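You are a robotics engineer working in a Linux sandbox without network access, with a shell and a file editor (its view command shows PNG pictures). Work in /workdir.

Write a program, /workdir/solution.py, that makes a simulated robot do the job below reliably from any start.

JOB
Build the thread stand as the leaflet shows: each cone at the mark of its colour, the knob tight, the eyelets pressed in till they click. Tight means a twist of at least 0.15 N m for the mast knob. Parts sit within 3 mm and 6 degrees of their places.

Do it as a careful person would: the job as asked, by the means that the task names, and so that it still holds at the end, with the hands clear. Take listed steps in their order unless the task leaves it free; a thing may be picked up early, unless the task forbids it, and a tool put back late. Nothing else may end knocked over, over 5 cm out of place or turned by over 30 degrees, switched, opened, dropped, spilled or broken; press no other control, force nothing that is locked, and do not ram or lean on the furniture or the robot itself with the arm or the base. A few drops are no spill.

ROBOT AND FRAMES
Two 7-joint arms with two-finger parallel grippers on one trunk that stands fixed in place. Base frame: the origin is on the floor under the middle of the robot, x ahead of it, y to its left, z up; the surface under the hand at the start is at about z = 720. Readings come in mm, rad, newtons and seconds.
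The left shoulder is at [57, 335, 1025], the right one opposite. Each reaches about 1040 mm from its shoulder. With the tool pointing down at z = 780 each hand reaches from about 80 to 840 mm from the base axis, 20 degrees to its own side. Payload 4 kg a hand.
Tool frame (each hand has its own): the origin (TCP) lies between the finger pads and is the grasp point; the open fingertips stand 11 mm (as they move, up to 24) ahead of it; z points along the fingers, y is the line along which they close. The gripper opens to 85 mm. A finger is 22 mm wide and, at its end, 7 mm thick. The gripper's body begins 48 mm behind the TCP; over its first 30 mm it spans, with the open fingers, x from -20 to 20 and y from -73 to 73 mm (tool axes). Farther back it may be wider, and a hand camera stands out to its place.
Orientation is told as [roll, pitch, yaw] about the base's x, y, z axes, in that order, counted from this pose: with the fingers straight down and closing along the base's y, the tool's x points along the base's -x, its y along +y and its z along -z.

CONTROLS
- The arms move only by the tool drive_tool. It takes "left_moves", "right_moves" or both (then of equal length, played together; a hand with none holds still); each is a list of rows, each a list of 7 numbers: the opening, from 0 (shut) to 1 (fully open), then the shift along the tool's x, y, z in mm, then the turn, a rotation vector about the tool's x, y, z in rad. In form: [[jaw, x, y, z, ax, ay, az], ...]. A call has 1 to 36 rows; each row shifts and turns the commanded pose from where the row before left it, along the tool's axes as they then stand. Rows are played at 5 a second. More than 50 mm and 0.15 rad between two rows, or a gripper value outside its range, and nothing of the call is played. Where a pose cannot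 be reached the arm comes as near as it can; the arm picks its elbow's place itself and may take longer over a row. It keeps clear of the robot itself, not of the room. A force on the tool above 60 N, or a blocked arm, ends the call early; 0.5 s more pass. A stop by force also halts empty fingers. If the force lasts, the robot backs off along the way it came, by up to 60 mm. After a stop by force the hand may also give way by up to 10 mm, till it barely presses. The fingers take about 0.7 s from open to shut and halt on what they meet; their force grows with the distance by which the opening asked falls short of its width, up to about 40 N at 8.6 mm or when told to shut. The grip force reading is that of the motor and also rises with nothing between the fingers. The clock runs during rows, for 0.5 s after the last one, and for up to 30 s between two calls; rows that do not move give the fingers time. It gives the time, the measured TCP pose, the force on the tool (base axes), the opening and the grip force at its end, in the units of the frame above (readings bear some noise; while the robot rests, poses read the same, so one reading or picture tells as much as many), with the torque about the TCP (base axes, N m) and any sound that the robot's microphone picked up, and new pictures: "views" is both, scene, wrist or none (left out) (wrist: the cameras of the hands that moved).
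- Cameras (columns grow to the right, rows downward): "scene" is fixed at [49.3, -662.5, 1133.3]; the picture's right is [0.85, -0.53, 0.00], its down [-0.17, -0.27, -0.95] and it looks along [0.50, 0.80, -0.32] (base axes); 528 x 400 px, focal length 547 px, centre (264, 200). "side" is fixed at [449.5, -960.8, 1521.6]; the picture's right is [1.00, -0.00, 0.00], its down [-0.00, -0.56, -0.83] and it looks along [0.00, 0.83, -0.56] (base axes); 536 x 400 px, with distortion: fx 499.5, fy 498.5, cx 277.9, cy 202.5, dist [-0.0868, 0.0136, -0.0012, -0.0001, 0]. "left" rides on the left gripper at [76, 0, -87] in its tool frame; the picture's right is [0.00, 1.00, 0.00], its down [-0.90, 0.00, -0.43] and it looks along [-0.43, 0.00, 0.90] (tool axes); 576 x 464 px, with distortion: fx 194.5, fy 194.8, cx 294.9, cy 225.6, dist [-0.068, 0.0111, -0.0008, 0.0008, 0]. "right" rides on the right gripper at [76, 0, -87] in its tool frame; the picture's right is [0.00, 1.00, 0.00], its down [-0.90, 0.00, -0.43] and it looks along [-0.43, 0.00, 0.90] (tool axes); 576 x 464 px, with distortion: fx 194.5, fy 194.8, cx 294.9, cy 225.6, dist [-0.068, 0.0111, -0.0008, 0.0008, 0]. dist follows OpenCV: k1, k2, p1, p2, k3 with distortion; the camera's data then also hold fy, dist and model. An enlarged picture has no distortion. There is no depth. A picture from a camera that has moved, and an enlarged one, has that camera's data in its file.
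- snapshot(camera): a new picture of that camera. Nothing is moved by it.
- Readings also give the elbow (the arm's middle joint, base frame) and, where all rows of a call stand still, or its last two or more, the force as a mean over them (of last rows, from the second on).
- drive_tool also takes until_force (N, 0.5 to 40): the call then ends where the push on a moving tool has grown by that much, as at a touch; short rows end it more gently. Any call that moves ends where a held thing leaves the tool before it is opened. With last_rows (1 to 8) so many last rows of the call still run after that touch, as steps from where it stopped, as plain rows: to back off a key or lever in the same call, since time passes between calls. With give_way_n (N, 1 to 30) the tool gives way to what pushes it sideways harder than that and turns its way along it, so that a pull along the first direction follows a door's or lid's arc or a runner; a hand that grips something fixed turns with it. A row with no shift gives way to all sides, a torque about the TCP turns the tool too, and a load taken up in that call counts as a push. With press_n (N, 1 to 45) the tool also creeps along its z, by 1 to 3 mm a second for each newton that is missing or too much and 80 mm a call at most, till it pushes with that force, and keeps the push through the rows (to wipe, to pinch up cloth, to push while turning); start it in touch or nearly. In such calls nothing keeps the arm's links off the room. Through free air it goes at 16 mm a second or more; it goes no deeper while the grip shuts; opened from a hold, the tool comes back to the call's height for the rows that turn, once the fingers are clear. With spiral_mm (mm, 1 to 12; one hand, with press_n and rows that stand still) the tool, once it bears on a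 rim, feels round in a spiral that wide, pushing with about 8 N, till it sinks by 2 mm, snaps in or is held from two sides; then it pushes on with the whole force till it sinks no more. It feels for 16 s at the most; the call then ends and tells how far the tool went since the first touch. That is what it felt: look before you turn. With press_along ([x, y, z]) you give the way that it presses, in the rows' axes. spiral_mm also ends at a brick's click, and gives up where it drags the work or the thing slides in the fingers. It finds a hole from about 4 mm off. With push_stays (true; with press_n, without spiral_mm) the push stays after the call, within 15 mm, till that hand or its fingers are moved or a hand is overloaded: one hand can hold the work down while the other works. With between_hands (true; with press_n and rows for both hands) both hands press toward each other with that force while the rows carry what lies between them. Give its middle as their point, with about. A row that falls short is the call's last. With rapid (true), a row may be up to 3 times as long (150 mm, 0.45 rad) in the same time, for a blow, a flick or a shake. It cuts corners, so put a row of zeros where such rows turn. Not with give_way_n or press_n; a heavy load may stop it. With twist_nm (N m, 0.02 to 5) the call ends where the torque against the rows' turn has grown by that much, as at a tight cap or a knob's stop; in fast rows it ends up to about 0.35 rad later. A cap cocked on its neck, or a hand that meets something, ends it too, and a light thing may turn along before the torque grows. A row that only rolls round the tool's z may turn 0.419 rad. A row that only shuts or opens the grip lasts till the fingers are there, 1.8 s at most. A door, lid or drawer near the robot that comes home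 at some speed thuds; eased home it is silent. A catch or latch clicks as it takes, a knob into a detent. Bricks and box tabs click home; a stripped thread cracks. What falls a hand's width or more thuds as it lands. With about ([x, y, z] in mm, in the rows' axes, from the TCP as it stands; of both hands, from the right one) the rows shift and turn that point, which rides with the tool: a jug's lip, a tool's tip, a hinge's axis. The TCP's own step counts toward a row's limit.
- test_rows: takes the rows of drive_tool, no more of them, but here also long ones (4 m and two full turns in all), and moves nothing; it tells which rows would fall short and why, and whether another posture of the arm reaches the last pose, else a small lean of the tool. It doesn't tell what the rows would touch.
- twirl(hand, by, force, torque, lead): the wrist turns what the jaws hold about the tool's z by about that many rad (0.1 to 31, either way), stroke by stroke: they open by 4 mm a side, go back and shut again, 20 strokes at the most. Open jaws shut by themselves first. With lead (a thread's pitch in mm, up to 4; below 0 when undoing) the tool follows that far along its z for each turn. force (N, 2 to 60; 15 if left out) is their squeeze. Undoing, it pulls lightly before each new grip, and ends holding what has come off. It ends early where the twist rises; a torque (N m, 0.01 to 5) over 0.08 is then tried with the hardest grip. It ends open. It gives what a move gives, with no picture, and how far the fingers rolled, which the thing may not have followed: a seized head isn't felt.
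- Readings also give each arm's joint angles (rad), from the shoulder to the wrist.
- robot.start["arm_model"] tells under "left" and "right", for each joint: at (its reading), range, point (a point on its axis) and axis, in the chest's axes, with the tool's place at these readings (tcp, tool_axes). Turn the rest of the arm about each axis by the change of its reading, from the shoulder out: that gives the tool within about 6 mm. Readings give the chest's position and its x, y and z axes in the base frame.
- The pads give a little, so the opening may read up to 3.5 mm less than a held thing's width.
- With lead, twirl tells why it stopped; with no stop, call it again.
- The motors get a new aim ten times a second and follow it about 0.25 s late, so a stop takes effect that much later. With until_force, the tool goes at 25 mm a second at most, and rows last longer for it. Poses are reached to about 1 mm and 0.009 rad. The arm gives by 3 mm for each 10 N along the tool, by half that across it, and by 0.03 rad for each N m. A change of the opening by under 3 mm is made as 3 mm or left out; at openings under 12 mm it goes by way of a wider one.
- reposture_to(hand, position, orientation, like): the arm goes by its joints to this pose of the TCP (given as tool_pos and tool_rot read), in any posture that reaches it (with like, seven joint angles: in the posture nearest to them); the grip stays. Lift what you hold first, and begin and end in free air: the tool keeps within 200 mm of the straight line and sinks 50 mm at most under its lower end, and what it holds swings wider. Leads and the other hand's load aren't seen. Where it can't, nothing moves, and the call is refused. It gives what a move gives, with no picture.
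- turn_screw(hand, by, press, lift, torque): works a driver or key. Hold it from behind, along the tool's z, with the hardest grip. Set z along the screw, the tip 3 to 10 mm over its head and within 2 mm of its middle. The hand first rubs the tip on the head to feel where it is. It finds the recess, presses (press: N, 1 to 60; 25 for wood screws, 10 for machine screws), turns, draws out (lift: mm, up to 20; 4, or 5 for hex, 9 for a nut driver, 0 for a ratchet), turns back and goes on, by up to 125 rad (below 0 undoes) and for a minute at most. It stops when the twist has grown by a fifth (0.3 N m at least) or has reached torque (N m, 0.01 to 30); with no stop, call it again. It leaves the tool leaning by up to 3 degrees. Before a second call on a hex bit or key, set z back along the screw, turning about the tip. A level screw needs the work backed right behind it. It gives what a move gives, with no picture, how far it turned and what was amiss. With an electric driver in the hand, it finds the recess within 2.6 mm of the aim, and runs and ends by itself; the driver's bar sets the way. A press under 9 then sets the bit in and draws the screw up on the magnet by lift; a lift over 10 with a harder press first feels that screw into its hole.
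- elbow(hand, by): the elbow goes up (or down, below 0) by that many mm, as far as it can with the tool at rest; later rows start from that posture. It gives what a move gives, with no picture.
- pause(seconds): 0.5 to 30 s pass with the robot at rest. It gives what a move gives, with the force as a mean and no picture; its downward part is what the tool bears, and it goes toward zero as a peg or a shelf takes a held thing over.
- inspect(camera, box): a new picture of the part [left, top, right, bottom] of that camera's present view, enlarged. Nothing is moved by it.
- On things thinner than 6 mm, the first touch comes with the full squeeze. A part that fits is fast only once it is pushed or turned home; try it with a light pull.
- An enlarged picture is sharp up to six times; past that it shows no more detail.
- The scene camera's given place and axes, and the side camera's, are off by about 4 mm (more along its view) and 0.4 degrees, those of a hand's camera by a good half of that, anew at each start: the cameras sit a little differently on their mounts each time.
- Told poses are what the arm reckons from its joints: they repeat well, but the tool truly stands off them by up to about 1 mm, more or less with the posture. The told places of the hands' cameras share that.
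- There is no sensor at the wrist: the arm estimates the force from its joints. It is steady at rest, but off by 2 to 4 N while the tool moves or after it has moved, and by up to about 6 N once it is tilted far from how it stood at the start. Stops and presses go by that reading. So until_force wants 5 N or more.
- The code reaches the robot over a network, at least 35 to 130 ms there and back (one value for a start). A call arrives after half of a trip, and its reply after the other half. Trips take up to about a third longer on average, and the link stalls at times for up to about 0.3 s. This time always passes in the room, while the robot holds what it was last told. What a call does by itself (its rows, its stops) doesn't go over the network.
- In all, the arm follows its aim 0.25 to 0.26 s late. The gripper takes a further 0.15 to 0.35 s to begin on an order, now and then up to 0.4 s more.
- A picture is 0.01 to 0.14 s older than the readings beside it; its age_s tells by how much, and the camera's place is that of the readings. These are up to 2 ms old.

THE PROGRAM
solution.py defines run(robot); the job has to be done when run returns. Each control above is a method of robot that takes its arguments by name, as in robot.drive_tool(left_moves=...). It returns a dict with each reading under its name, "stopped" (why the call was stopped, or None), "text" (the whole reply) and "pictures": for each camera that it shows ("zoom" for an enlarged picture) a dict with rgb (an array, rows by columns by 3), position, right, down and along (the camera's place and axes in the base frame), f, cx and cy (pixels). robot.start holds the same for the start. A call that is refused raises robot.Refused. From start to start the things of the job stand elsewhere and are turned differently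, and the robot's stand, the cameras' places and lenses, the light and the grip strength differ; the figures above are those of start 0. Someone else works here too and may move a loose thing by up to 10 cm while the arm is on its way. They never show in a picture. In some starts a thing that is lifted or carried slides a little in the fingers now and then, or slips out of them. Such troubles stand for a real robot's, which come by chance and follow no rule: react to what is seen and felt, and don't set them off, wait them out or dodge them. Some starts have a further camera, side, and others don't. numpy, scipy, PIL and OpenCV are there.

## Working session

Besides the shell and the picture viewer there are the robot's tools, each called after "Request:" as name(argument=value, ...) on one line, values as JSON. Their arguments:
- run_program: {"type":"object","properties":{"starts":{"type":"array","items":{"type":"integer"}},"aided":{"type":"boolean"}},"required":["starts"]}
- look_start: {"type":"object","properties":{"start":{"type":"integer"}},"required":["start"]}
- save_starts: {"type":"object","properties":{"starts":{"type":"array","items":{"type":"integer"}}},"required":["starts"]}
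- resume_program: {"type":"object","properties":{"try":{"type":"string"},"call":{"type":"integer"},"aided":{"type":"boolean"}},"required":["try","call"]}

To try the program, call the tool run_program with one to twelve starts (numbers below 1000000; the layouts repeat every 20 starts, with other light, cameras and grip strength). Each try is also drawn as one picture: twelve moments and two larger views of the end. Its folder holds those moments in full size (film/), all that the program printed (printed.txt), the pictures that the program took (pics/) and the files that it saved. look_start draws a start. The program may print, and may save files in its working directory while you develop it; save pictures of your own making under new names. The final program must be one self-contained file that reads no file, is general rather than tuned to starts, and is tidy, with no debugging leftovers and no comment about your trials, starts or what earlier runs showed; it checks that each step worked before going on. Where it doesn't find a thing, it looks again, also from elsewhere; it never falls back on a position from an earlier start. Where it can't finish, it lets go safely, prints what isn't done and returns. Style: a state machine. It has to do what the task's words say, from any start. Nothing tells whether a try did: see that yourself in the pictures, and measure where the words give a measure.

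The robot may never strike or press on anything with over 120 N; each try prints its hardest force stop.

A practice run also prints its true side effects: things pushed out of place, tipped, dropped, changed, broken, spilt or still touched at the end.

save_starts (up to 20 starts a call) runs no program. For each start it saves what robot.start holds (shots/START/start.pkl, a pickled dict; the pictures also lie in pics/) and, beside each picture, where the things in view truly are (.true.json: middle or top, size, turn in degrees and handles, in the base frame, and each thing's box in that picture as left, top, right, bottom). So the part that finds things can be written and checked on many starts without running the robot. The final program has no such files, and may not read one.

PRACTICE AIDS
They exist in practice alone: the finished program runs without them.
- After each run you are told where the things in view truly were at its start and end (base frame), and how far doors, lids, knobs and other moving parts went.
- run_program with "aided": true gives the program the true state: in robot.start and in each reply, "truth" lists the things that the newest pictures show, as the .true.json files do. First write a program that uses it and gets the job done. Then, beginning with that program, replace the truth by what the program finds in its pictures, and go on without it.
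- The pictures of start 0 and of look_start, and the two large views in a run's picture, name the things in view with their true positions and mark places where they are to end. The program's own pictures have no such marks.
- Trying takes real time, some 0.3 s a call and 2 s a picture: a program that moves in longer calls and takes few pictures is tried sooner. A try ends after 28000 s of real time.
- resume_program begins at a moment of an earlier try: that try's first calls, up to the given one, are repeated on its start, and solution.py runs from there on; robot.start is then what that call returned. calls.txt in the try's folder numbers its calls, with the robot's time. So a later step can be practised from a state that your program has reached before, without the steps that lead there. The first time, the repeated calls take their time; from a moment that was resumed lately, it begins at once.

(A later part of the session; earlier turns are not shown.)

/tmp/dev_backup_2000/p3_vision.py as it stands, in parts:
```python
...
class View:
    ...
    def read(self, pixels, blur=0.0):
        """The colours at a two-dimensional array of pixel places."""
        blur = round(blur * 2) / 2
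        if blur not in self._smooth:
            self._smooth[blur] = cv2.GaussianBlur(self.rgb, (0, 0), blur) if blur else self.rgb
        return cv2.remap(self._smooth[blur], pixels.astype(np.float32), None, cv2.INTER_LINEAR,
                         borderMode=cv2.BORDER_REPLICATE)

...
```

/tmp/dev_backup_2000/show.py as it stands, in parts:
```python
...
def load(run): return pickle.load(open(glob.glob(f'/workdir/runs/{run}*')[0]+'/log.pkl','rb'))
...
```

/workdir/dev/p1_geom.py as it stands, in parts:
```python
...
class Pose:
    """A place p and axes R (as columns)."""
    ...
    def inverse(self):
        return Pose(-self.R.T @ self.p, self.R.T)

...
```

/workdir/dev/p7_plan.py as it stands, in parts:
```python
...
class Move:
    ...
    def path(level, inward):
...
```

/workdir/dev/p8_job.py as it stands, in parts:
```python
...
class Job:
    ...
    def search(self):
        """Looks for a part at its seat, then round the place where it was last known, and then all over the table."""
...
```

```bash
cd /workdir/dev; cat p7_plan.py x7.py x8.py; cat lg.sh off.py dj.py t10.py sv.py
```

```text
# ---------------------------------------------------------------- grips and routes

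CLEARANCE = 20.0
CRUISING_HEIGHT = 125.0
FINGER_ROOM = 13.0
GENTLE, STEEPEST = deg(25), deg(62)
LEANS = deg([0, -18, 18, -36, 36])
# How far aside a part is offered at each try, in the direction that the camera judges worst.
RETRIES = (0.0, 1.8, -1.8, 3.4, -3.4)


class Move:
    """How a part gets somewhere.

    grasp is the tool's pose in the part's axes, and seat the part's last pose in the axes of
    its host, or in the base frame if it is to rest on the table. rest is a way in which it can
    be put on the table with this grasp. A rough move only frees a part from a tight place; its
    span is what the fingers then have between them, 0 if they are shut and drag it along a way.
    """

    def __init__(self, hand, thing, grasp, seat, host=None, entry=0.0, gap=15.0, rest=Pose(), span=None, way=()):
        self.hand, self.thing, self.grasp, self.rest = hand, thing, grasp, rest
        self.seat, self.host, self.entry, self.gap, self.way = seat, host, entry, gap, way
        self.rough, self.span = span is not None, thing.kind.width if span is None else span
        self.swings, self.misses = False, 0

    @property
    def target(self):
        return self.host.pose @ self.seat if self.host else self.seat

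    @property
    def axis(self):
        return self.target.R[:, 2] if self.host else UP

    def over(self, height):
        """The tool's pose that has the held part at a height over its seat; after a miss, a little aside."""
        tool = self.target.moved(self.axis * height) @ self.hand.hold.inverse()
        return tool.moved(np.cross(tool.R[:, 1], self.axis) * RETRIES[self.misses])

    @property
    def height(self):
        """How high over its seat the held part is."""
        return float((self.hand.held.p - self.target.p) @ self.axis)


def grasp_from_above(kind, yaw, lean):
    """The tool's pose in the axes of an upright part, leaning about the line of closing."""
    pivot = finger_length(kind.width) - 6
    tips = Pose.tool((0, 0, kind.grip - pivot + 11 * abs(np.sin(lean))), yaw)
    return tips @ Pose(R=turn((0, lean, 0))) @ Pose((0, 0, -pivot))


def fingertips(kind, tool):
    """The height of the lower corner of the fingertips that hold a kind of part."""
    tip = finger_length(kind.width)
    return tool([(-11, 0, tip), (11, 0, tip)])[:, 2].min()


def fall(kind, pose, grasp):
    """How high over a resting pose a part has to be let go for the fingertips to clear the table."""
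    return max(0.0, pose(kind.corners)[:, 2].min() + 0.7 - fingertips(kind, pose @ grasp))


def grasp_aslant(kind, yaw, lean, first, last):
    """The grasp at a steep lean that covers most of a part in two poses. Onto its side, the part may fall a little."""
    tip = finger_length(kind.width)
    band = np.linspace(kind.grip - tip, min(kind.height, kind.grip), 15)[:, None] * UP
    middle = Pose.tool(band.mean(0), yaw) @ Pose(R=turn((0, lean, 0)))
    best = (-np.inf, None)
    for depth, side in itertools.product(np.arange(-2.0, 13.0), np.arange(-8.0, 9.0, 2.0)):
        tool = middle @ Pose((side, 0, depth - tip))
        height = fall(kind, last, tool)
        if not fall(kind, first, tool) and height <= (12 if 0.1 < last.tilt < 2 < first.tilt else 0):
            x, _, z = tool.inverse()(band).T
            merit = np.mean((np.abs(x) < 10) & (z < tip - 1)) + 0.01 * (depth - abs(side))
            if merit > 0.28:
                best = max(best, (merit - height / 4, tool), key=lambda entry: entry[0])
    return best[1]


@functools.lru_cache
def grasps_between(kind, first, last):
    """The grasps that can hold a part in both of two resting poses."""
    grasps = []
    for yaw, lean in itertools.product((0, np.pi), deg(range(-165, 181, 15))):
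        tool = Pose.tool((0, 0, 0), yaw) @ Pose(R=turn((0, lean, 0)))
        if min((first @ tool).tilt, (last @ tool).tilt) > np.pi - STEEPEST:
            grasps.append(grasp_aslant(kind, yaw, lean, first, last))
    body = hand_shape(round(kind.width + FINGER_ROOM))[1]
    body = body[body[:, 2] < -30]
    return [grasp for grasp in grasps if grasp and all(
        (pose @ grasp)(body)[:, 2].min() + fall(kind, pose, grasp) > pose(kind.corners)[:, 2].min() + 2
        for pose in (first, last))]


def can_take(hand, kind, rest, pose, solids):
    """Whether a hand could take a resting part with a grasp that brings it nearer to upright, or keeps it so."""
    return any(strain(hand, pose @ grasp, 60.0, kind.width + FINGER_ROOM, solids) < (110 if rest.tilt < 0.1 else 190)
               for better in kind.rests if better.tilt < max(rest.tilt - 0.5, 0.1)
               for grasp in grasps_between(kind, rest, better))


def holds_on(thing):
    """Level tool poses all round the middle of a resting part and, if it is long, round places near its ends."""
    kind = thing.kind
    reach = max(kind.height / 2 - 14, 0) * (abs(thing.pose.R[2, 2]) < 0.7)
    return [Pose.tool(thing.pose(kind.middle + UP * along), yaw)
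            for along in {0, reach, -reach} for yaw in np.arange(0, 6.2, deg(15))]


def leaning(level, lean, span):
    """The tool's pose that leans from a level one and has the lower edge of its fingertips at that height."""
    return level.raised(11 * abs(np.sin(lean))) @ Pose(R=turn((0, lean, 0))) @ Pose((0, 0, -finger_length(span)))


def clear_rise(kind, pose, tool):
    """How far the open hand has to rise from its grip to be over a part."""
    return pose(kind.corners)[:, 2].max() - fingertips(kind, tool) + 5


def lean_of(tool):
    """The turn, in its own axes, that took a tool away from pointing straight down."""
    return turn_vector(Pose.tool(tool.p, tool.yaw).R.T @ tool.R)


def gentle(lean):
    """As much of a lean as the hand keeps on its way."""
    return lean * GENTLE / max(np.linalg.norm(lean), GENTLE)


def strain(hand, tool, rise, opening, solids):
    """How awkward it is to bring the open hand down to a pose from a height; inf if it cannot be done."""
    lean = np.pi - tool.tilt
    if lean > STEEPEST:
        return np.inf
    slack = min(hand.arm.slack(tool), hand.arm.slack(tool.raised(rise)))
    wind = np.degrees(np.pi - abs(np.pi - hand.arm.winding(tool)) - 0.6 * max(0, lean - deg(16)))
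    points, astray = tool(hand_shape(round(opening))[1]), 0.0
    if lean > GENTLE:
        # The wrist keeps off the trunk and the other arm, and can straighten on its way up.
        wrist = tool((0, 0, -WRIST_LENGTH))
        eased = Pose.tool(tool.p, tool.yaw).raised(CRUISING_HEIGHT) @ Pose(R=turn(gentle(lean_of(tool))))
        slack = min(slack, wrist[0] - 210, hand.side * wrist[1] + 200, hand.arm.slack(eased))
        low_down = points[points[:, 2] < TABLE + 160, 1]
        astray = np.abs(low_down - np.clip(low_down, *hand.bounds)).max(initial=0)
    if slack < 0 or wind < 14:
        return np.inf
    low, high = points.min(0) - 14, points.max(0) + 14
    # Points under a solid have passed it on their way down.
    gaps = np.array([14] + [solid.gap(np.maximum(points, (-np.inf, -np.inf, solid.low[2] + 1)), 14)
                            for solid in solids if np.all(solid.low < high) and np.all(solid.high > low)])
    if gaps.min() < -0.5:
        return np.inf
    across = max(0, -hand.side * tool.p[1] - 100)
    balks = sum(balk.raised(tool.p[2] - balk.p[2]).distance(tool) < 40 for balk in hand.balks)
    return (max(0, 30 - slack) ** 2 / 30 + max(0, 40 - wind) ** 2 / 15 + ((14 - gaps) ** 2).sum() / 2
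            + across / 3 + 2 * astray + 80 * balks + (2 + 10 * balks) * np.degrees(lean))


def best_grip(hands, kind, grasps, starts, ends, rise, solids, run=1):
    """The easiest way to take a part from one of its starts to one of its ends.

    A part that is to be turned at its end needs a run of neighbouring ends within reach.
    Gives the cost, the hand, the grasp and the numbers of the start and the end.
    """
    opening, best = kind.width + FINGER_ROOM, (np.inf, None, None, 0, 0)
    body, fingers = solids_of(kind.model, Pose()), hand_shape(round(opening))[1]
    for grasp in grasps:
        height = fall(kind, ends[0], grasp) if ends[0].tilt > GENTLE else 0.0
        picks, puts = [start @ grasp for start in starts], [(end @ grasp).raised(height) for end in ends]
        leaning = sum(2 * np.degrees(np.pi - max(tool.tilt for tool in tools)) for tools in (picks, puts))
        if leaning > best[0] or gap(body, grasp(fingers), 1.0) < 0:
            continue
        for hand in hands:
            first = np.array([strain(hand, tool, clear_rise(kind, start, tool) + 10, opening, solids)
                              for start, tool in zip(starts, picks)])
            if first.min() >= best[0]:
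                continue
            last = np.array([strain(hand, tool, max(rise, clear_rise(kind, end, tool)), opening, solids)
                             + 8 * (1 - np.cos(tool.yaw)) for end, tool in zip(ends, puts)])
            last = np.max([np.roll(last, k - run // 2) for k in range(run)], axis=0)
            turning = np.subtract.outer(*[[hand.arm.winding(tool) for tool in tools] for tools in (picks, puts)])
            costs = first[:, None] + last + np.abs(turning) + 10 * height
            i, j = np.unravel_index(costs.argmin(), costs.shape)
            if costs[i, j] < best[0]:
                best = (costs[i, j], hand, grasp, i, j)
    return best


def route(hand, goal, solids):
    """Poses that lead from the hand's aim to a goal, up, across and down, clear of the solids."""
    arm, start = hand.arm, hand.aim
    points = hand_shape(round(hand.opening))[1]
    if hand.load:
        points = np.vstack([points, hand.hold(hand.load.kind.skin)])
    stride = 18.0 if hand.load else 28.0
    ends = [(pose.p[:2], gap(solids, pose(points), CLEARANCE)) for pose in (start, goal)]
    # A stop is a place, the wrist's winding and the tool's lean.
    first, last = (np.r_[pose.p, arm.winding(pose), lean_of(pose)] for pose in (start, goal))

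    def pose_at(stop):
        pose = Pose.tool(stop[:3], arm.bearing(stop) + hand.side * stop[3]) @ Pose(R=turn(stop[4:]))
        return pose.raised(min(arm.headroom(pose), 0))

    def aloft(stop, level):
        eased, straight = (np.r_[stop[:2], level, stop[3], gentle(stop[4:]) * share] for share in (1, 0))
        return straight if arm.slack(pose_at(eased)) < min(arm.slack(pose_at(straight)) - 2, 30) else eased

    def path(level, inward):
        a, b = aloft(first, level), aloft(last, level)
        bends = [np.r_[min(stop[0], max(a[0], b[0]) - inward), stop[1:]] for stop in (a, b) if inward]
        stops, poses = [first, a, *bends, b, last], []
        for here, there in zip(stops, stops[1:]):
            change = there - here
            swing = abs(change[3]) + np.linalg.norm(change[4:])
            count = int(np.ceil(max(np.linalg.norm(change[:3]) / stride, swing / 0.1) - 1e-6))
            even = np.arange(1, count + 1) / max(count, 1)
            poses += [pose_at(here + change * t) for t in even - 0.4 * np.sin(2 * np.pi * even) / (2 * np.pi)]
        return poses[:-1] + [goal]

    def clear(pose, clearance, widening):
        need = min([clearance] + [room + widening * np.linalg.norm(pose.p[:2] - end) for end, room in ends])
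        return arm.slack(pose) > -1 and gap(solids, pose(points), CLEARANCE) >= need - 1.5

    lowest = max(start.p[2], goal.p[2])
    if np.linalg.norm((goal.p - start.p)[:2]) > 120:
        lowest = max(lowest, TABLE + CRUISING_HEIGHT + start.p[2] - start(points)[:, 2].min())
    choices = sorted(itertools.product(range(0, 330, 30), (0, 100, 200, 300)), key=lambda c: c[0] + 0.8 * c[1])
    for margins, (rise, inward) in itertools.product(((CLEARANCE, 0.25), (CLEARANCE, 0), (10, 0), (3, 0)), choices):
        poses = path(lowest + rise, inward)
        if all(clear(pose, *margins) for pose in poses[:-1]):
            return poses
    raise Trouble(f"no clear way for the {hand.name} hand")

# drop experiment in the real flow: the jaw opens at a random row after the lift
RNG=[]; FUSE=[None]; DROPPED=[]; CHANCE=globals().get('CHANCE',0.55)
_grip=Job.grip; _rise=Hand.rise; _play=Hand.play
def _r(self,height):
    job=JOB[0]
    if self.load and TAG[0].startswith('grip'):
        if not RNG: RNG.append(np.random.default_rng(int(job.scene.base.pose.p[0]*100)))
        FUSE[0]=None
        if not getattr(job.step,'tested',False) and job.move.host:
            job.step.tested=True
            if RNG[0].random()<(0.3 if job.steps.index(job.step)<6 else 0.6 if job.steps.index(job.step)<9 or job.step.kind is EYELET else 0.85): FUSE[0]=int(RNG[0].integers(5,23))
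    return _rise(self,height)
Hand.rise=_r
def _pl(self,rows,**options):
    if self.load is None or FUSE[0] is None: return _play(self,rows,**options)
    if not TAG[0].startswith(('grip','carry')): FUSE[0]=None; return _play(self,rows,**options)
    if FUSE[0]>=len(rows): FUSE[0]-=len(rows); return _play(self,rows,**options)
    k,FUSE[0]=FUSE[0],None; wide=min(1,(self.span+9)/85)
    rows=(list(rows)+[np.zeros(6)]*4)[:k+4]
    moves=[[self.jaw if i<k else wide,*map(float,r)] for i,r in enumerate(rows)]
    reply=self.note(self.robot.drive_tool(**{f"{self.name}_moves":moves}))
    say('  DROP',self.load.kind.name,'row',k,ps(self.held),reply['stopped']); DROPPED.append(self.load.kind.name)
    self.note(self.robot.pause(seconds=1.0)); _play(self,[np.zeros(6)])
    return 'it left the tool' if self.opening<self.span-6 else say('  STILL HELD') or 'it left the tool'
Hand.play=_pl

# force a pinch or a drag now and then
_table=Job.plan_to_table; _pinch=Job.plan_to_pinch
def _t(self,step,thing):
    if thing.pose.tilt>1 and not hasattr(thing,'forced') and RNG: thing.forced=RNG[0].choice(['no','pinch','drag'] if not thing.kind.period else ['no','pinch','drag','drag']); thing.forced_at=CALLS[0]; say('  FORCED',thing.forced)
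    if getattr(thing,'forced_at',-1)==CALLS[0] and thing.forced!='no':
        plan=(self.plan_to_drag if thing.forced=='drag' else self.plan_to_pinch)(step,thing)
        if plan[1]: return plan
    return _table(self,step,thing)
Job.plan_to_table=_t
#!/bin/bash
# lg.sh RUN from to [extra exclude]
grep -v -E "^\[[0-9]+ [0-9]+s\]   (fit|settle|cpu)" /workdir/runs/$1/log.txt | awk -v a=$2 -v b=$3 '{n=substr($1,2)+0} n>=a&&n<=b' | grep -v -E "\] (line_up|insert|recover|fasten|check|lower${4:+|$4})" | sed 's/(\(left\|right\) hand): the force on the tool changed by as much as was asked; the commanded pose now l//; s/^\[\([0-9]*\) [0-9]*s\] */\1 /; s/  */ /g; s/\.0\([],]\)/\1/g' | cut -c1-150
# offline helpers: views and scenes from a run's log
import sys,pickle,glob,time
sys.path.insert(0,'/workdir'); from mont import mont
exec(''.join(open(f'/workdir/dev/{f}.py').read() for f in 'p1_geom p2_pieces p2_models p3_vision p4_hand p5_chart p6_scene p7_plan p8_job'.split()))
np.set_printoptions(suppress=True,linewidth=200,precision=2)
@functools.lru_cache
def load(run):
    d=glob.glob(f'/workdir/runs/{run}')[0]
    return pickle.load(open(d+'/log.pkl','rb')),pickle.load(open(d+'/saved.pkl','rb'))
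def getview(run,i):
    e=load(run)[0][i]; p=dict(e['pic']); p['rgb']=cv2.imdecode(np.frombuffer(p['rgb'],np.uint8),1)
    lens=Lens(Pose(*e['mount'])); lens.error=Pose(*e['err']); v=View(p,lens); v.hand_solids=solids_of(hand_shape(round(e['width']))[0],v.tool); v.index=i; return v
def getscene(run,call):
    S=load(run)[1][call]; sc=Scene(); K={k.name:k for k in [PAD,HOLDER,*CONES.values(),LOWER_MAST,COUPLER,UPPER_MAST,KNOB,EYELET,RACK,LEAFLET]}
    K['base']=base_kind(S['colours']); K['guide arm']=guide_arm_kind(S['colours'])
    for n,p,h in S['things']: sc.add(K[n],Pose(*p))
    for t,(n,p,h) in zip(sc.things,S['things']): t.host=None if h is None else sc.things[h]
    sc.base,sc.rack,sc.room=sc.things[S['base']],sc.things[S['rack']],Thing(ROOM,Pose(*S['room']))
    return sc,S,K
PAL=dict(metal=(90,90,90),grey=(140,140,140),dark=(60,0,60),white=(255,255,255),red=(0,0,255),yellow=(0,255,255),blue=(255,0,0),green=(0,255,0),wood=(40,80,120))
def maskpic(v):
    im=np.zeros(v.rgb.shape,np.uint8)
    for c,m in sorted(zip(COLOURS,colour_masks(v)),key=lambda e:e[0]!='wood'): im[m>0.5]=PAL[c]
    return im
def bgr(v): return np.ascontiguousarray(v.rgb.astype(np.uint8)[:,:,::-1])
# a logged state in the mock: getjob(run, call)
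import sys
exec(open('/workdir/dev/mock.py').read().split("if __name__")[0])
_d=open('/workdir/dev/dbg.py').read()
exec(_d[_d.index('def kinds_by_name'):_d.index('def pr(')]); exec(_d[_d.index('def restore'):_d.index('RESUME=globals')])
def ps(p): return f"{p.p} yaw {np.degrees(p.yaw):.0f} tilt {np.degrees(p.tilt):.0f}"
def getjob(run,call):
    S=pickle.load(open(f'/workdir/runs/{run}/saved.pkl','rb'))[call]; r=R(int(run.split('start')[1])%20); job=Job(r); r.job=job
    S=dict(S,steps=[],done=[],step=None); restore(job,S)
    for h in job.hands: h.aim=h.pose; h.follow([h.rest])
    return job
# guesses of logged searches: t10.py run call...
exec(open('/workdir/dev/off.py').read())
import types,re
run=sys.argv[1]; L,SV=load(run); txt=open(glob.glob(f'/workdir/runs/{run}')[0]+'/log.txt').read().split('\n')
calls=[int(c) for c in sys.argv[2:]] or [int(l[1:].split()[0]) for l in txt if '] search:' in l]
for call in calls:
    sc,S,K=getscene(run,call)
    if S['missing'] is None: continue
    th=sc.things[S['missing']]; idx=[i for i,e in enumerate(L) if e['call']>call and e['tag'].startswith('search')][:3]; V=[getview(run,i) for i in idx]
    job=Job.__new__(Job); job.scene=sc; job.steps=leaflet_steps(sc.base,S['colours'],K['guide arm'])
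    for s,i in zip(job.steps,S['steps']): s.thing=None if i is None else sc.things[i]
    place=vec(*th.middle[:2],720); true=[l for l in txt if 'TRUE' in l and int(l[1:].split()[0])<=call+3][-1]
    print(call,th.kind.name,idx,re.sub(r'.*TRUE ','',true)[:52])
    for known in (None,sc.solids(th)):
        t0=time.time(); G=job.guesses(th,Chart(V,place-200,place+200,known))
        print('   ',[f"{g.middle.round().astype(int)}t{np.degrees(g.pose.tilt):.0f}" for g in G[:4]],f'{time.time()-t0:.0f}s')
# usage: sv.py run cols scale idx...
import sys,pickle,glob,cv2,numpy as np
sys.path.insert(0,'/workdir'); from mont import mont
L=pickle.load(open(glob.glob(f'/workdir/runs/{sys.argv[1]}')[0]+'/log.pkl','rb')); out=[]
for a in sys.argv[4:]:
    e=L[int(a.rstrip('r'))]; im=np.ascontiguousarray(cv2.imdecode(np.frombuffer(e['pic']['rgb'],np.uint8),1)[:,:,::-1])
    if not a.endswith('r'):
      for f,c in zip(e['fits'][::-1],[(255,0,255),(0,255,0),(255,255,0)]):
        for u in f['px']: cv2.circle(im,tuple(np.round(u*16).astype(int)),12,c,-1,cv2.LINE_AA,4)
    cv2.putText(im,f"{a} {e['tag']} "+' '.join(f"{f['support']:.2f}" for f in e['fits'][-3:]),(3,16),0,.55,(0,255,0),1); out.append(im)
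mont(out,'/tmp/m.png',int(sys.argv[2]),float(sys.argv[3]))
```

```bash
cd /workdir; ls runs | tail -5; dev/lg.sh 023_start556 560 720 | head -70; cat dev/dbg.py
```

```text
022_start471
023_start513
023_start535
023_start556
023_start578
561 grip:knob 
568 TRUE mast knob [609, -53, 734] tilt 33 yaw 133.0 [719, 748]
568 DROP knob row 8 [ 613.47 -179.08 803.1 ] yaw -15.1 tilt 0.1 None
570 TROUBLE Dropped the part left the fingers
574 choose:knob local [ 613.57 -179.08 720.02] yaw -15.1 tilt 0.1
574 search:knob 
603 spot knob ['0.32@[ 284. -339. 720.]t0', '0.30@[266. 431. 720.]t0', '0.23@[563. 457. 720.]t0']
603 spot knob ['0.41@[249. 426. 734.]t90', '0.36@[553. 450. 734.]t90', '0.31@[ 287. -323. 734.]t90']
640 TROUBLE Trouble the knob was not found
644 choose:knob local [ 613.57 -179.08 720.02] yaw -15.1 tilt 0.1
644 search:knob 
673 spot knob ['0.35@[ 284. -338. 720.]t0', '0.31@[268. 427. 720.]t0', '0.30@[ 285. -337. 720.]t0']
673 spot knob ['0.33@[549. 447. 734.]t90', '0.30@[ 290. -317. 734.]t90', '0.08@[268. 448. 734.]t90']
701 TROUBLE Trouble the knob was not found
705 choose:knob local [ 613.57 -179.08 720.02] yaw -15.1 tilt 0.1
705 search:knob 


import pickle,traceback,time,re
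np.set_printoptions(suppress=True,linewidth=200,precision=2)
STATES='wake find_base calibrate survey choose approach drag grip carry line_up insert lower try_again fasten run_down tighten press let_go check recover set_down abandon follow_base search review finish report'.split()+globals().get('MORE_STATES',[])
LOG=[]; TAG=['']; TXT=[]; JOB=[None]; CALLS=[0]; TRUE={}; TROUBLES=[]; T0=time.time()
def say(*a):
    j=JOB[0]; TXT.append(f"[{CALLS[0]} {j.hands[0].readings['time_s'] if j else 0:.0f}s] "+' '.join(str(x) for x in a))
def ps(p): return f"{p.p} yaw {np.degrees(p.yaw):.1f} tilt {np.degrees(p.tilt):.1f}"
_view=Hand.view
def _v(self,picture):
    p=dict(picture); p['rgb']=cv2.imencode('.jpg',p['rgb'],[cv2.IMWRITE_JPEG_QUALITY,96,cv2.IMWRITE_JPEG_SAMPLING_FACTOR,cv2.IMWRITE_JPEG_SAMPLING_FACTOR_444])[1].tobytes()
    LOG.append(dict(tag=TAG[0],hand=self.name,pic=p,mount=(self.lens.mount.p,self.lens.mount.R),err=(self.lens.error.p,self.lens.error.R),width=self.opening,tool=(self.pose.p,self.pose.R),t=self.readings.get('time_s'),call=CALLS[0],fits=[]))
    v=_view(self,picture); v.index=len(LOG)-1; return v
Hand.view=_v
_fit=fit
def fit(views,model,pose,ways,reach=3.0,solids=(),lens=None):
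    p,s=_fit(views,model,pose,ways,reach,solids,lens)
    if len(views)<2 or lens or TAG[0].startswith('review') or (views[0].f[0]>500 and TAG[0].startswith('search')):
        n=0
        for v in views:
            e=Edges(v,model,p,solids); n+=len(e.points)
            LOG[v.index]['fits'].append(dict(px=v.project(p(e.points)),start=(pose.p,pose.R),pose=(p.p,p.R),support=s,ways=ways,reach=reach))
        say(f"  fit v{[v.index for v in views]} sup {s:.2f} n {n} moved {p.p-pose.p} {np.degrees(turn_vector(p.R@pose.R.T)).round(1)}")
    return p,s
_spot=Scene.spot
def _sp(self,chart,kind,poses,*a,**k):
    r=_spot(self,chart,kind,poses,*a,**k)
    if r and r[0][0]>(.5 if kind.name in('base','rack') else .3): say('  spot',kind.name,[f"{m:.2f}@{p.p.round()}t{np.degrees(p.tilt):.0f}" for m,p in r[:4]])
    return r
Scene.spot=_sp
_note=Hand.note
def _n(self,reply):
    if reply['stopped']: say('  STOP',reply['stopped'][:110],'F',reply[self.name+'_force'],'at',reply[self.name+'_tool_pos'])
    for m in re.findall(r'(?im)^.*(?:sound|click|thud|crack|fell short|falls short).*$',reply['text']): say('  HEARD',m[:200])
    return _note(self,reply)
Hand.note=_n
_settle=Hand.settle; _pause=Hand.pause
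def _s(self,tool,point=(0,0,0),within=.5):
    E=[]
    def rec():
        c=self.seen.inverse()@tool; E.append(f"{(tool(point)-self.seen(point)).round(1)}{np.linalg.norm(turn_vector(c.R))*1000:.0f}")
    def p(seconds=.5): _pause(self,seconds); rec()
    self.pause=p
    try: _settle(self,tool,point,within)
    finally: del self.pause; E and say('  settle',len(E),E[-1])
def _p(self,seconds=.5):
    _pause(self,seconds)
    if TAG[0].split(':')[0] in('tighten','press'):
        m=JOB[0].move; say('  F',self.force,'T',self.torque,f"h {m.height:.1f} w {self.opening:.1f}")
Hand.settle=_s; Hand.pause=_p
_go=Hand.go
def _g(self,poses,step=45.0):
    try: _go(self,poses,step)
    except Trouble:
        g=poses[-1]; say('  SHORT at',ps(self.pose),'for',ps(g),'d',round(self.pose.distance(g),1),'J',self.reading('joint angles'),f'slack {self.arm.slack(g):.0f} wind {np.degrees(self.arm.winding(g)):.0f}','lean',g.R[:,2]); raise
Hand.go=_g
_after=Job.after_trouble
def _a(self,t):
    say('TROUBLE',type(t).__name__,str(t)[:200]); TROUBLES.append(f"{CALLS[0]}:{TAG[0]}:{str(t)[:34]}"); return _after(self,t)
Job.after_trouble=_a
SAVED={}; SAVE_AT=('choose','search','review','approach')
def kinds_by_name(job):
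    K={k.name:k for k in [PAD,HOLDER,*CONES.values(),LOWER_MAST,COUPLER,UPPER_MAST,KNOB,EYELET,RACK,LEAFLET]}
    K['base']=base_kind(job.colours); K['guide arm']=guide_arm_kind(job.colours); return K
def pr(p): return (p.p.tolist(),p.R.tolist())
def dump(job,name):
    sc=job.scene; T=sc.things; ix=lambda t: T.index(t) if t in T else None
    return dict(call=CALLS[0],state='choose' if name=='approach' else name,colours=job.colours,things=[(t.kind.name,pr(t.seat),ix(t.host)) for t in T],base=ix(sc.base),rack=ix(sc.rack),
      room=pr(sc.room.pose),bounds=sc.bounds,steps=[ix(s.thing) for s in job.steps],done=[s.done for s in job.steps],missing=ix(job.missing),
      step=job.steps.index(job.step) if job.step else None,
      hands={h.name:dict(mount=pr(h.lens.mount),err=pr(h.lens.error),aim=pr(h.aim),jaw=h.jaw) for h in job.hands},
      start={k:job.robot.start[k] for k in ('arm_model','chest position','chest axes')})
def restore(job,S):
    sc=job.scene; job.colours=S['colours']; K=kinds_by_name(job); job.uncalibrated=[]
    for n,p,h in S['things']: sc.add(K[n],Pose(*p))
    for t,(n,p,h) in zip(sc.things,S['things']): t.host=None if h is None else sc.things[h]
    sc.base,sc.rack,sc.room=sc.things[S['base']],sc.things[S['rack']],Thing(ROOM,Pose(*S['room']))
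    job.steps=leaflet_steps(sc.base,job.colours,K['guide arm']); job.set_bounds()
    for u in (sc,*job.hands): u.bounds=S.get('bounds') or u.bounds
    for s,i,d in zip(job.steps,S['steps'],S.get('done') or [i is not None for i in S['steps']]): s.thing=None if i is None else sc.things[i]; s.done=d
    job.missing=None if S.get('missing') is None else sc.things[S['missing']]; job.step=None if S['step'] is None else job.steps[S['step']]
    for h in job.hands:
        d=S['hands'][h.name]; h.lens.mount=Pose(*d['mount']); h.lens.error=Pose(*d['err']); h.jaw=d['jaw']
        if d['aim']: h.aim=Pose(*d['aim'])
    return getattr(job,globals().get('RESUME_STATE') or S['state'])
RESUME=globals().get('RESUME')
if RESUME: CALLS[0]=RESUME['call']; Job.wake=lambda self: restore(self,RESUME)
def truth(r):
    T=r.get('truth') if isinstance(r,dict) else None
    if isinstance(T,dict): T=T.get('things')
    for t in T or []:
        key=(t['name'],*t['centre'],t.get('tilt'))
        old=TRUE.setdefault(t['name'],[])
        if not any(np.linalg.norm(np.subtract(t['centre'],c))<2.5 for c in old):
            old.append(t['centre'])
            if JOB[0] and JOB[0].steps: say('  TRUE',t['name'],t['centre'],'tilt',t.get('tilt'),'yaw',t.get('yaw'),t.get('foot_top_z'))
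class Counted:
    def __init__(s,r): s.r=r; s.start={**(RESUME['start'] if RESUME else {}),**r.start}; s.Refused=r.Refused; truth(r.start)
    def __getattr__(s,n):
        f=getattr(s.r,n)
        def g(**k):
            CALLS[0]+=1; r=f(**k); truth(r); return r
        return g
def flush():
    pickle.dump(SAVED,open('saved.pkl','wb')); open('log.txt','w').write('\n'.join(TXT)+'\n')
def _wrap(name):
    f=getattr(Job,name)
    def g(self,*a,**k):
        JOB[0]=self; TAG[0]=name+(':'+self.step.kind.name if self.step else '')
        extra=''; m=self.move
        if name in('carry','insert','let_go','fasten','try_again','lower'):
            h=m.hand; extra=f"w {h.opening:.1f} F {h.force} hold {h.hold.p}"
            if name in('let_go','fasten','try_again','lower'): extra+=' inseat '+ps(m.target.inverse()@h.held)
        if name in('run_down','tighten'): extra=f"angle {self.screwing.angle:.2f} in {self.screwing.first:.2f}..{self.screwing.last:.2f} h {self.screwing.height:.2f} T {m.hand.torque} F {m.hand.force} j7 {m.hand.reading('joint angles')[6]}"
        if name=='approach': extra=f"{m.hand.name} {ps(m.thing.pose@m.grasp)} -> {ps(m.target@m.grasp)}"
        if name=='choose' and m is not None: extra='local '+ps(m.thing.seat)
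        say(TAG[0],extra)
        if name in SAVE_AT and CALLS[0] not in SAVED: SAVED[CALLS[0]]=dump(self,name)
        t=time.process_time()
        try: return f(self,*a,**k)
        finally:
            if time.process_time()-t>6: say(f'  cpu {time.process_time()-t:.0f}')
    g.__name__=name; setattr(Job,name,g)
for _k in STATES:
    if hasattr(Job,_k): _wrap(_k)
_run=run
def run(robot):
    try: _run(Counted(robot))
    except BaseException as e:
        say(traceback.format_exc()); print('EXC',repr(e)[:200],TAG[0])
    finally:
        print(f'{time.time()-T0:.0f}s real',TROUBLES[:6],len(TROUBLES))
        pickle.dump(LOG,open('log.pkl','wb')); flush()
```

```bash
cd /workdir; dev/lg.sh 023_start535 500 700 | head -60
```

```text
507 TRUE lower mast [649, -98, 870] tilt 0 yaw -101.0 [810, 930]
507 carry:lower mast w 12.1 F [ 1.5 -0.8 -0.9] hold [-13.74 0. 112.44]
508 TRUE lower mast [692, 53, 763] tilt 68 yaw -88.0 [734, 791]
508 HEARD heard: thud
508 DROP lower mast row 10 [689.86 83.53 873.7 ] yaw 0.6 tilt 0.1 None
510 SHORT at [688.2 83.6 986.9] yaw -179.3 tilt 171.7 for [693.44 106.26 912.24] yaw -177.8 tilt 171.8 d 80.9 J [0.323, 0.874, -0.23, 0.721, 0.241, 1.
510 TROUBLE Dropped the part left the fingers
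514 choose:lower mast local [689.86 83.64 720.01] yaw 0.7 tilt 0.1
514 search:lower mast 
526 spot lower mast ['0.33@[457. 154. 726.]t90', '0.31@[505. 222. 726.]t90']
526 spot lower mast ['0.41@[750. 164. 734.]t0', '0.36@[712. 192. 734.]t0', '0.31@[770. 185. 734.]t0']
526 spot lower mast ['0.45@[709. 143. 740.]t90', '0.44@[628. 97. 740.]t90', '0.42@[677. 225. 740.]t90']
526 spot lower mast ['0.38@[545. -69. 752.]t0', '0.29@[645. 198. 752.]t0', '0.28@[702. 98. 752.]t0']
526 spot lower mast ['0.41@[551. -60. 758.]t90', '0.39@[713. 33. 758.]t90', '0.23@[627. 30. 758.]t90']
581 spot lower mast ['0.49@[ 587. -375. 720.]t0', '0.37@[576. 548. 720.]t0', '0.20@[ 915. -398. 720.]t0']
581 spot lower mast ['0.65@[524. 517. 726.]t90', '0.53@[864. 584. 726.]t90', '0.50@[541. 635. 726.]t90']
581 spot lower mast ['0.39@[765. 172. 734.]t0', '0.34@[742. 297. 734.]t0', '0.32@[712. 190. 734.]t0']
581 spot lower mast ['0.48@[712. 148. 740.]t90', '0.44@[678. 225. 740.]t90', '0.43@[629. 94. 740.]t90']
581 spot lower mast ['0.35@[442. -63. 752.]t0', '0.35@[679. -97. 752.]t0', '0.25@[910. -93. 752.]t0']
581 spot lower mast ['0.42@[728. -2. 758.]t90', '0.40@[708. 145. 758.]t90', '0.33@[608. 25. 758.]t90']
618 TROUBLE Trouble the lower mast was not found
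622 choose:lower mast local [689.86 83.64 720.01] yaw 0.7 tilt 0.1
622 search:lower mast 
634 spot lower mast ['0.35@[457. 155. 726.]t90', '0.31@[504. 220. 726.]t90']
634 spot lower mast ['0.40@[750. 164. 734.]t0', '0.36@[767. 186. 734.]t0', '0.30@[715. 168. 734.]t0']
634 spot lower mast ['0.52@[593. 217. 740.]t90', '0.47@[629. 97. 740.]t90', '0.46@[712. 145. 740.]t90']
634 spot lower mast ['0.36@[544. -69. 752.]t0', '0.12@[629. 188. 752.]t0']
634 spot lower mast ['0.44@[713. 146. 758.]t90', '0.41@[714. 23. 758.]t90', '0.21@[629. 30. 758.]t90']
689 spot lower mast ['0.44@[583. 550. 720.]t0', '0.40@[774. 575. 720.]t0', '0.00@[ 612. -393. 720.]t0']
689 spot lower mast ['0.67@[521. 515. 726.]t90', '0.55@[865. 587. 726.]t90', '0.51@[673. 549. 726.]t90']
689 spot lower mast ['0.48@[753. -68. 734.]t0', '0.46@[759. -81. 734.]t0', '0.34@[699. 173. 734.]t0']
689 spot lower mast ['0.48@[709. 133. 740.]t90', '0.45@[630. 94. 740.]t90', '0.40@[677. 224. 740.]t90']
689 spot lower mast ['0.30@[849. -99. 752.]t0', '0.29@[909. -95. 752.]t0', '0.00@[931. 302. 752.]t0']
689 spot lower mast ['0.48@[599. 114. 758.]t90', '0.48@[728. -2. 758.]t90', '0.46@[745. 321. 758.]t90']
```

```bash
cd /workdir/dev; cat > /tmp/ix.py <<'E'
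import sys,pickle
L=pickle.load(open(f'/workdir/runs/{sys.argv[1]}/log.pkl','rb'))
print([(i,e['call']) for i,e in enumerate(L) if int(sys.argv[2])<=e['call']<=int(sys.argv[3])])
E
python3 /tmp/ix.py 023_start556 570 640; python3 /tmp/ix.py 023_start535 510 560;  python3 /tmp/ix.py 023_start535 900 990
```

```text
[(114, 577), (115, 580), (116, 583), (117, 587), (118, 590), (119, 593), (120, 597), (121, 600), (122, 603), (123, 606), (124, 609), (125, 612), (126, 615), (127, 618), (128, 621), (129, 625), (130, 628), (131, 631), (132, 634), (133, 637), (134, 640)]
[(98, 517), (99, 520), (100, 523), (101, 526), (102, 529), (103, 532), (104, 535), (105, 538), (106, 541), (107, 544), (108, 547), (109, 550), (110, 553), (111, 556), (112, 559)]
[(219, 903), (220, 906), (221, 909), (222, 913), (223, 916), (224, 919), (225, 922), (226, 925), (227, 928), (228, 931), (229, 934), (230, 937), (231, 940), (232, 943), (233, 946), (234, 953), (235, 957), (236, 958), (237, 968), (238, 969), (239, 970), (240, 974), (241, 987), (242, 990)]
```

```bash
cd /workdir/dev; python3 sv.py 023_start556 3 0.9 114r 115r 116r 117r 120r 121r; cp /tmp/m.png /tmp/m1.png; python3 sv.py 023_start535 3 0.9 98r 99r 100r 101r 234 235; cp /tmp/m.png /tmp/m2.png
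```

```text
(no output)
```

View /tmp/m1.png

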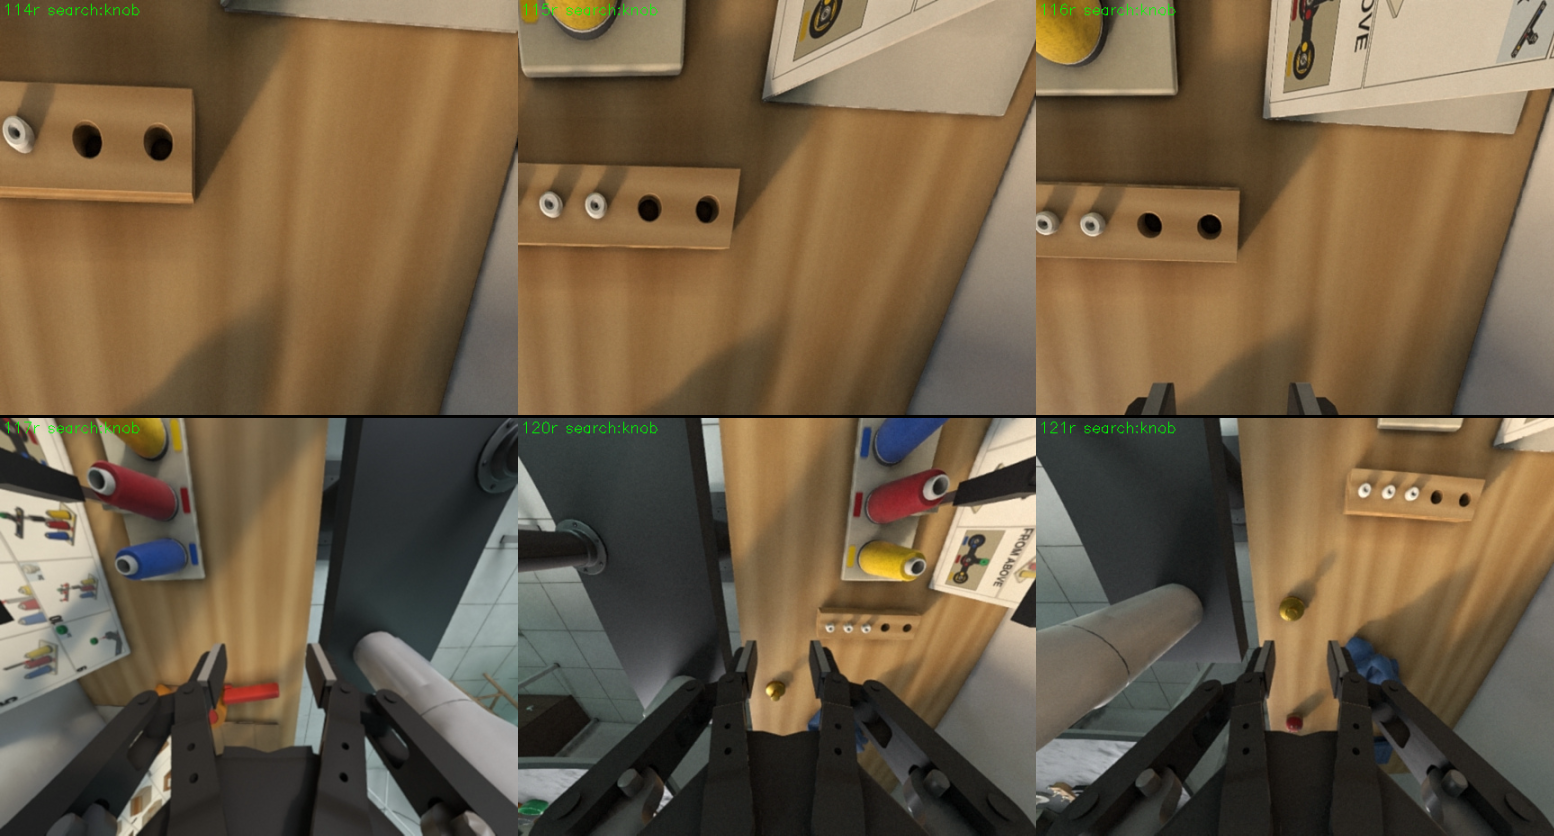

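View /tmp/m2.png

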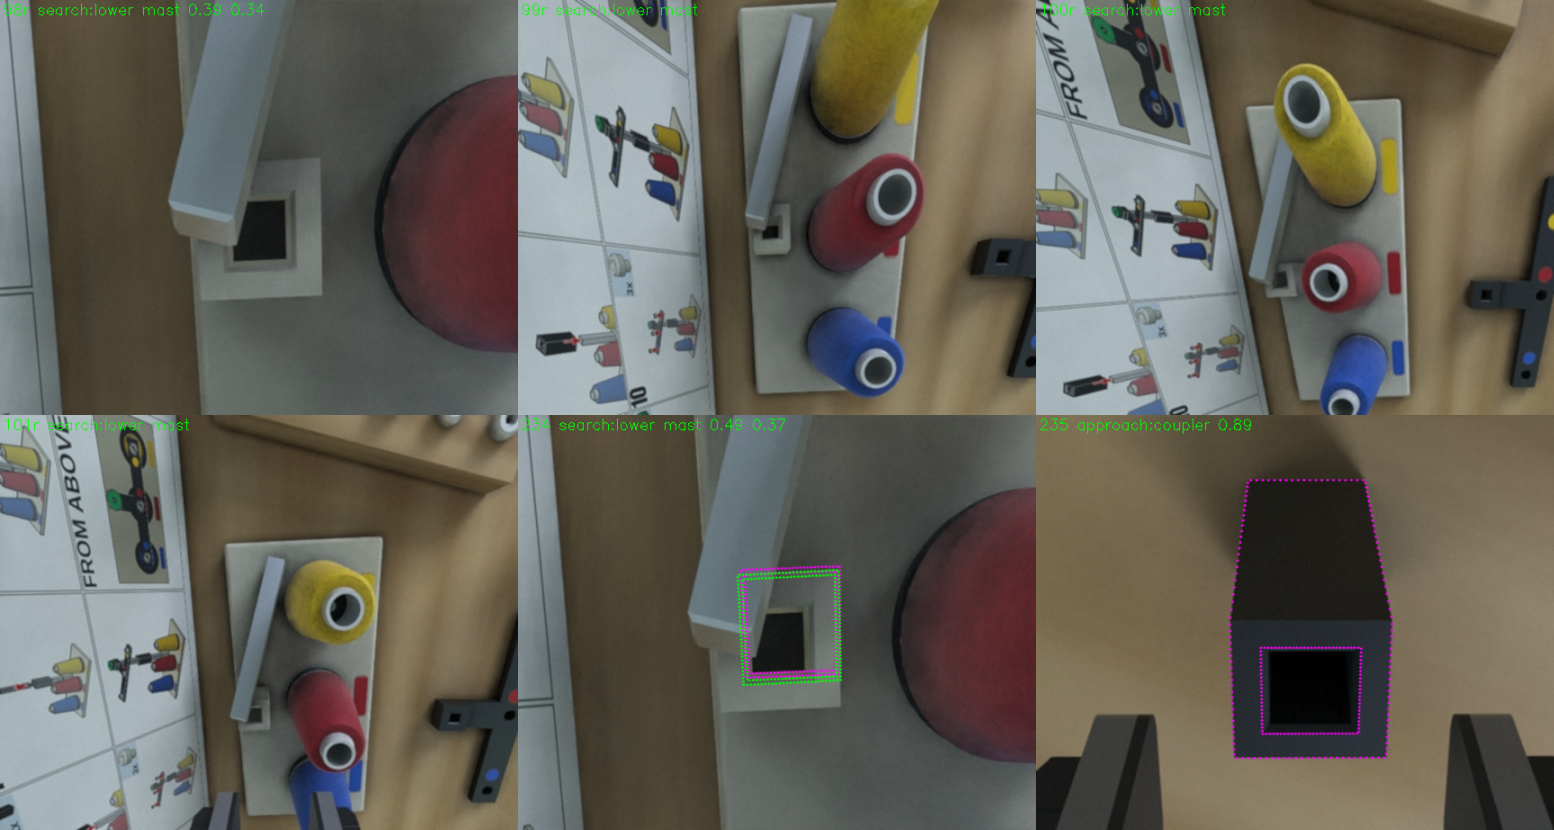

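```bash
cd /workdir/dev; cat > /tmp/ls_search.py <<'E'
exec(open('/workdir/dev/off.py').read())
import re,os
NAME={'lower mast':'lower mast','knob':'knob','coupler':'coupler'}
out=[]
for d in sorted(glob.glob('/workdir/runs/0*')):
    run=os.path.basename(d)
    if not os.path.exists(d+'/log.txt') or not os.path.exists(d+'/saved.pkl'): continue
    txt=open(d+'/log.txt').read().split('\n')
    calls=[int(l[1:].split()[0]) for l in txt if '] search:' in l]
    if not calls: continue
    SV=pickle.load(open(d+'/saved.pkl','rb')); last=None
    for call in calls:
        S=SV.get(call)
        if not S or S.get('missing') is None: continue
        name=S['things'][S['missing']][0]; base=Pose(*S['things'][S['base']][1])
        true=[l for l in txt if ' TRUE ' in l and int(l[1:].split()[0])<=call+12]
        if not true: continue
        m=re.search(r'TRUE (.*) \[(-?\d+), (-?\d+), (-?\d+)\] tilt (\S+)',true[-1])
        if not m: continue
        c=np.array([int(m[i]) for i in (2,3,4)]); loc=base.inverse()(c)
        if (name,tuple(c))==last: continue
        last=(name,tuple(c))
        on=abs(loc[0]-10)<70 and abs(loc[1])<130
        if on: print(run,call,name,'|',m[1],c,'t',m[5],'local',loc.round())
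E
python3 /tmp/ls_search.py
```

```text
(no output)
```

```bash
cd /workdir/dev; ls ../runs | tr '\n' ' '; grep -h " TRUE " ../runs/023_start535/log.txt | head -3; python3 - <<'E'
import pickle
S=pickle.load(open('/workdir/runs/023_start535/saved.pkl','rb'))
print(list(S)[:40]); print(S[514]['missing'],S[514]['state'],S[514]['things'][S[514]['base']])
E
```

```text
002_start0 003_start2 004_start2 005_start2 006_start0 006_start1 006_start3 006_start4 007_start10 007_start11 007_start12 007_start13 007_start15 007_start16 007_start2 007_start5 007_start6 007_start7 007_start8 007_start9 008_start14 008_start17 008_start18 008_start19 009_start0 010_start0 011_start0 011_start2 012_start2 013_start2 014_start2 015_start0 015_start10 015_start15 015_start3 016_start0 016_start10 016_start16 016_start3 017_start114 017_start21 017_start45 017_start68 018_start0 018_start1 018_start2 018_start3 019_start201 019_start226 019_start252 019_start275 020_start114 020_start21 020_start45 020_start68 021_start300 021_start323 021_start350 021_start362 022_start404 022_start427 022_start449 022_start471 023_start513 023_start535 023_start556 023_start578 [65 121s]   TRUE rubber pad [404.0, 321.0, 807.0] tilt 0 yaw 173.0 [803.0, 812.0]
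[66 123s]   TRUE rubber pad [645.0, 27.0, 824.0] tilt 0 yaw 146.0 [819.0, 829.0]
[70 130s]   TRUE rubber pad [646.0, 27.0, 812.0] tilt 0 yaw 146.0 [807.0, 817.0]
[52, 80, 83, 101, 119, 147, 176, 204, 231, 250, 269, 298, 317, 347, 386, 413, 418, 442, 468, 492, 514, 622, 732, 842, 950, 953, 984, 993, 1023, 1032, 1064, 1073, 1105, 1114, 1147, 1156, 1186, 1195, 1227, 1236]
6 choose ('base', ([641.9802643821112, 104.24146891364941, 720.0], [[0.9992310249582284, -0.03920916679717642, 0.0], [0.039209166797176426, 0.999231024958228, 0.0], [0.0, 0.0, 1.0]]), None)
```

```bash
cd /workdir/dev; sed -i 's/(-?\\d+), (-?\\d+), (-?\\d+)\\\]/(-?[\\d.]+), (-?[\\d.]+), (-?[\\d.]+)\\]/; s/int(m\[i\])/float(m[i])/' /tmp/ls_search.py; sed -i 's/if on: print(run/print("ON" if on else "  ",run/' /tmp/ls_search.py; python3 /tmp/ls_search.py | cut -c1-120 > /tmp/searches.txt; wc -l /tmp/searches.txt; grep ^ON /tmp/searches.txt
```

```text
145 /tmp/searches.txt
ON 015_start0 976 eyelet | thread eyelet [531.  45. 980.] t 2 local [ 58. -59. 260.]
ON 015_start0 1043 eyelet | mast knob [527.  98. 998.] t 5 local [ 49.  -7. 278.]
ON 015_start10 503 knob | mast knob [ 674.   79. 1001.] t 3 local [ 46.  10. 281.]
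ON 015_start3 309 guide arm | blue thread cone [486. 151. 797.] t 0 local [ 0. 79. 77.]
ON 015_start3 553 guide arm | guide arm [507.  73. 976.] t 4 local [ 22.   1. 256.]
ON 016_start0 349 red cone | yellow thread cone [472.  31. 797.] t 0 local [ -1. -79.  77.]
ON 016_start10 633 knob | mast knob [672.  62. 997.] t 4 local [ 44.  -7. 277.]
ON 016_start16 246 cone holder | cone holder [449.  58. 763.] t 0 local [-0. -0. 43.]
ON 016_start3 464 coupler | mast coupler [524.  69. 813.] t 14 local [39. -3. 93.]
ON 022_start404 103 pad | rubber pad [ 532. -115.  738.] t 0 local [ -1. -79.  18.]
ON 022_start404 192 pad | rubber pad [473.  79. 737.] t 152 local [-53. 118.  17.]
ON 022_start449 136 pad | rubber pad [540. -17. 738.] t 0 local [  0. -77.  18.]
ON 023_start513 128 pad | rubber pad [566.  11. 738.] t 0 local [-17. 103.  18.]
ON 023_start535 80 pad | rubber pad [645.  27. 738.] t 0 local [  0. -78.  18.]
ON 023_start535 317 yellow cone | yellow thread cone [683.  39. 760.] t 100 local [ 39. -68.  40.]
ON 023_start535 514 lower mast | lower mast [692.  53. 763.] t 68 local [ 48. -53.  43.]
ON 023_start556 241 cone holder | cone holder [450. 136. 763.] t 0 local [-0. 77. 43.]
ON 023_start556 439 threaded mast | mast coupler [504.  59. 856.] t 1 local [ 53.   0. 136.]
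ON 023_start578 1034 eyelet | mast knob [ 582.   22. 1000.] t 2 local [ 49.   2. 280.]
```

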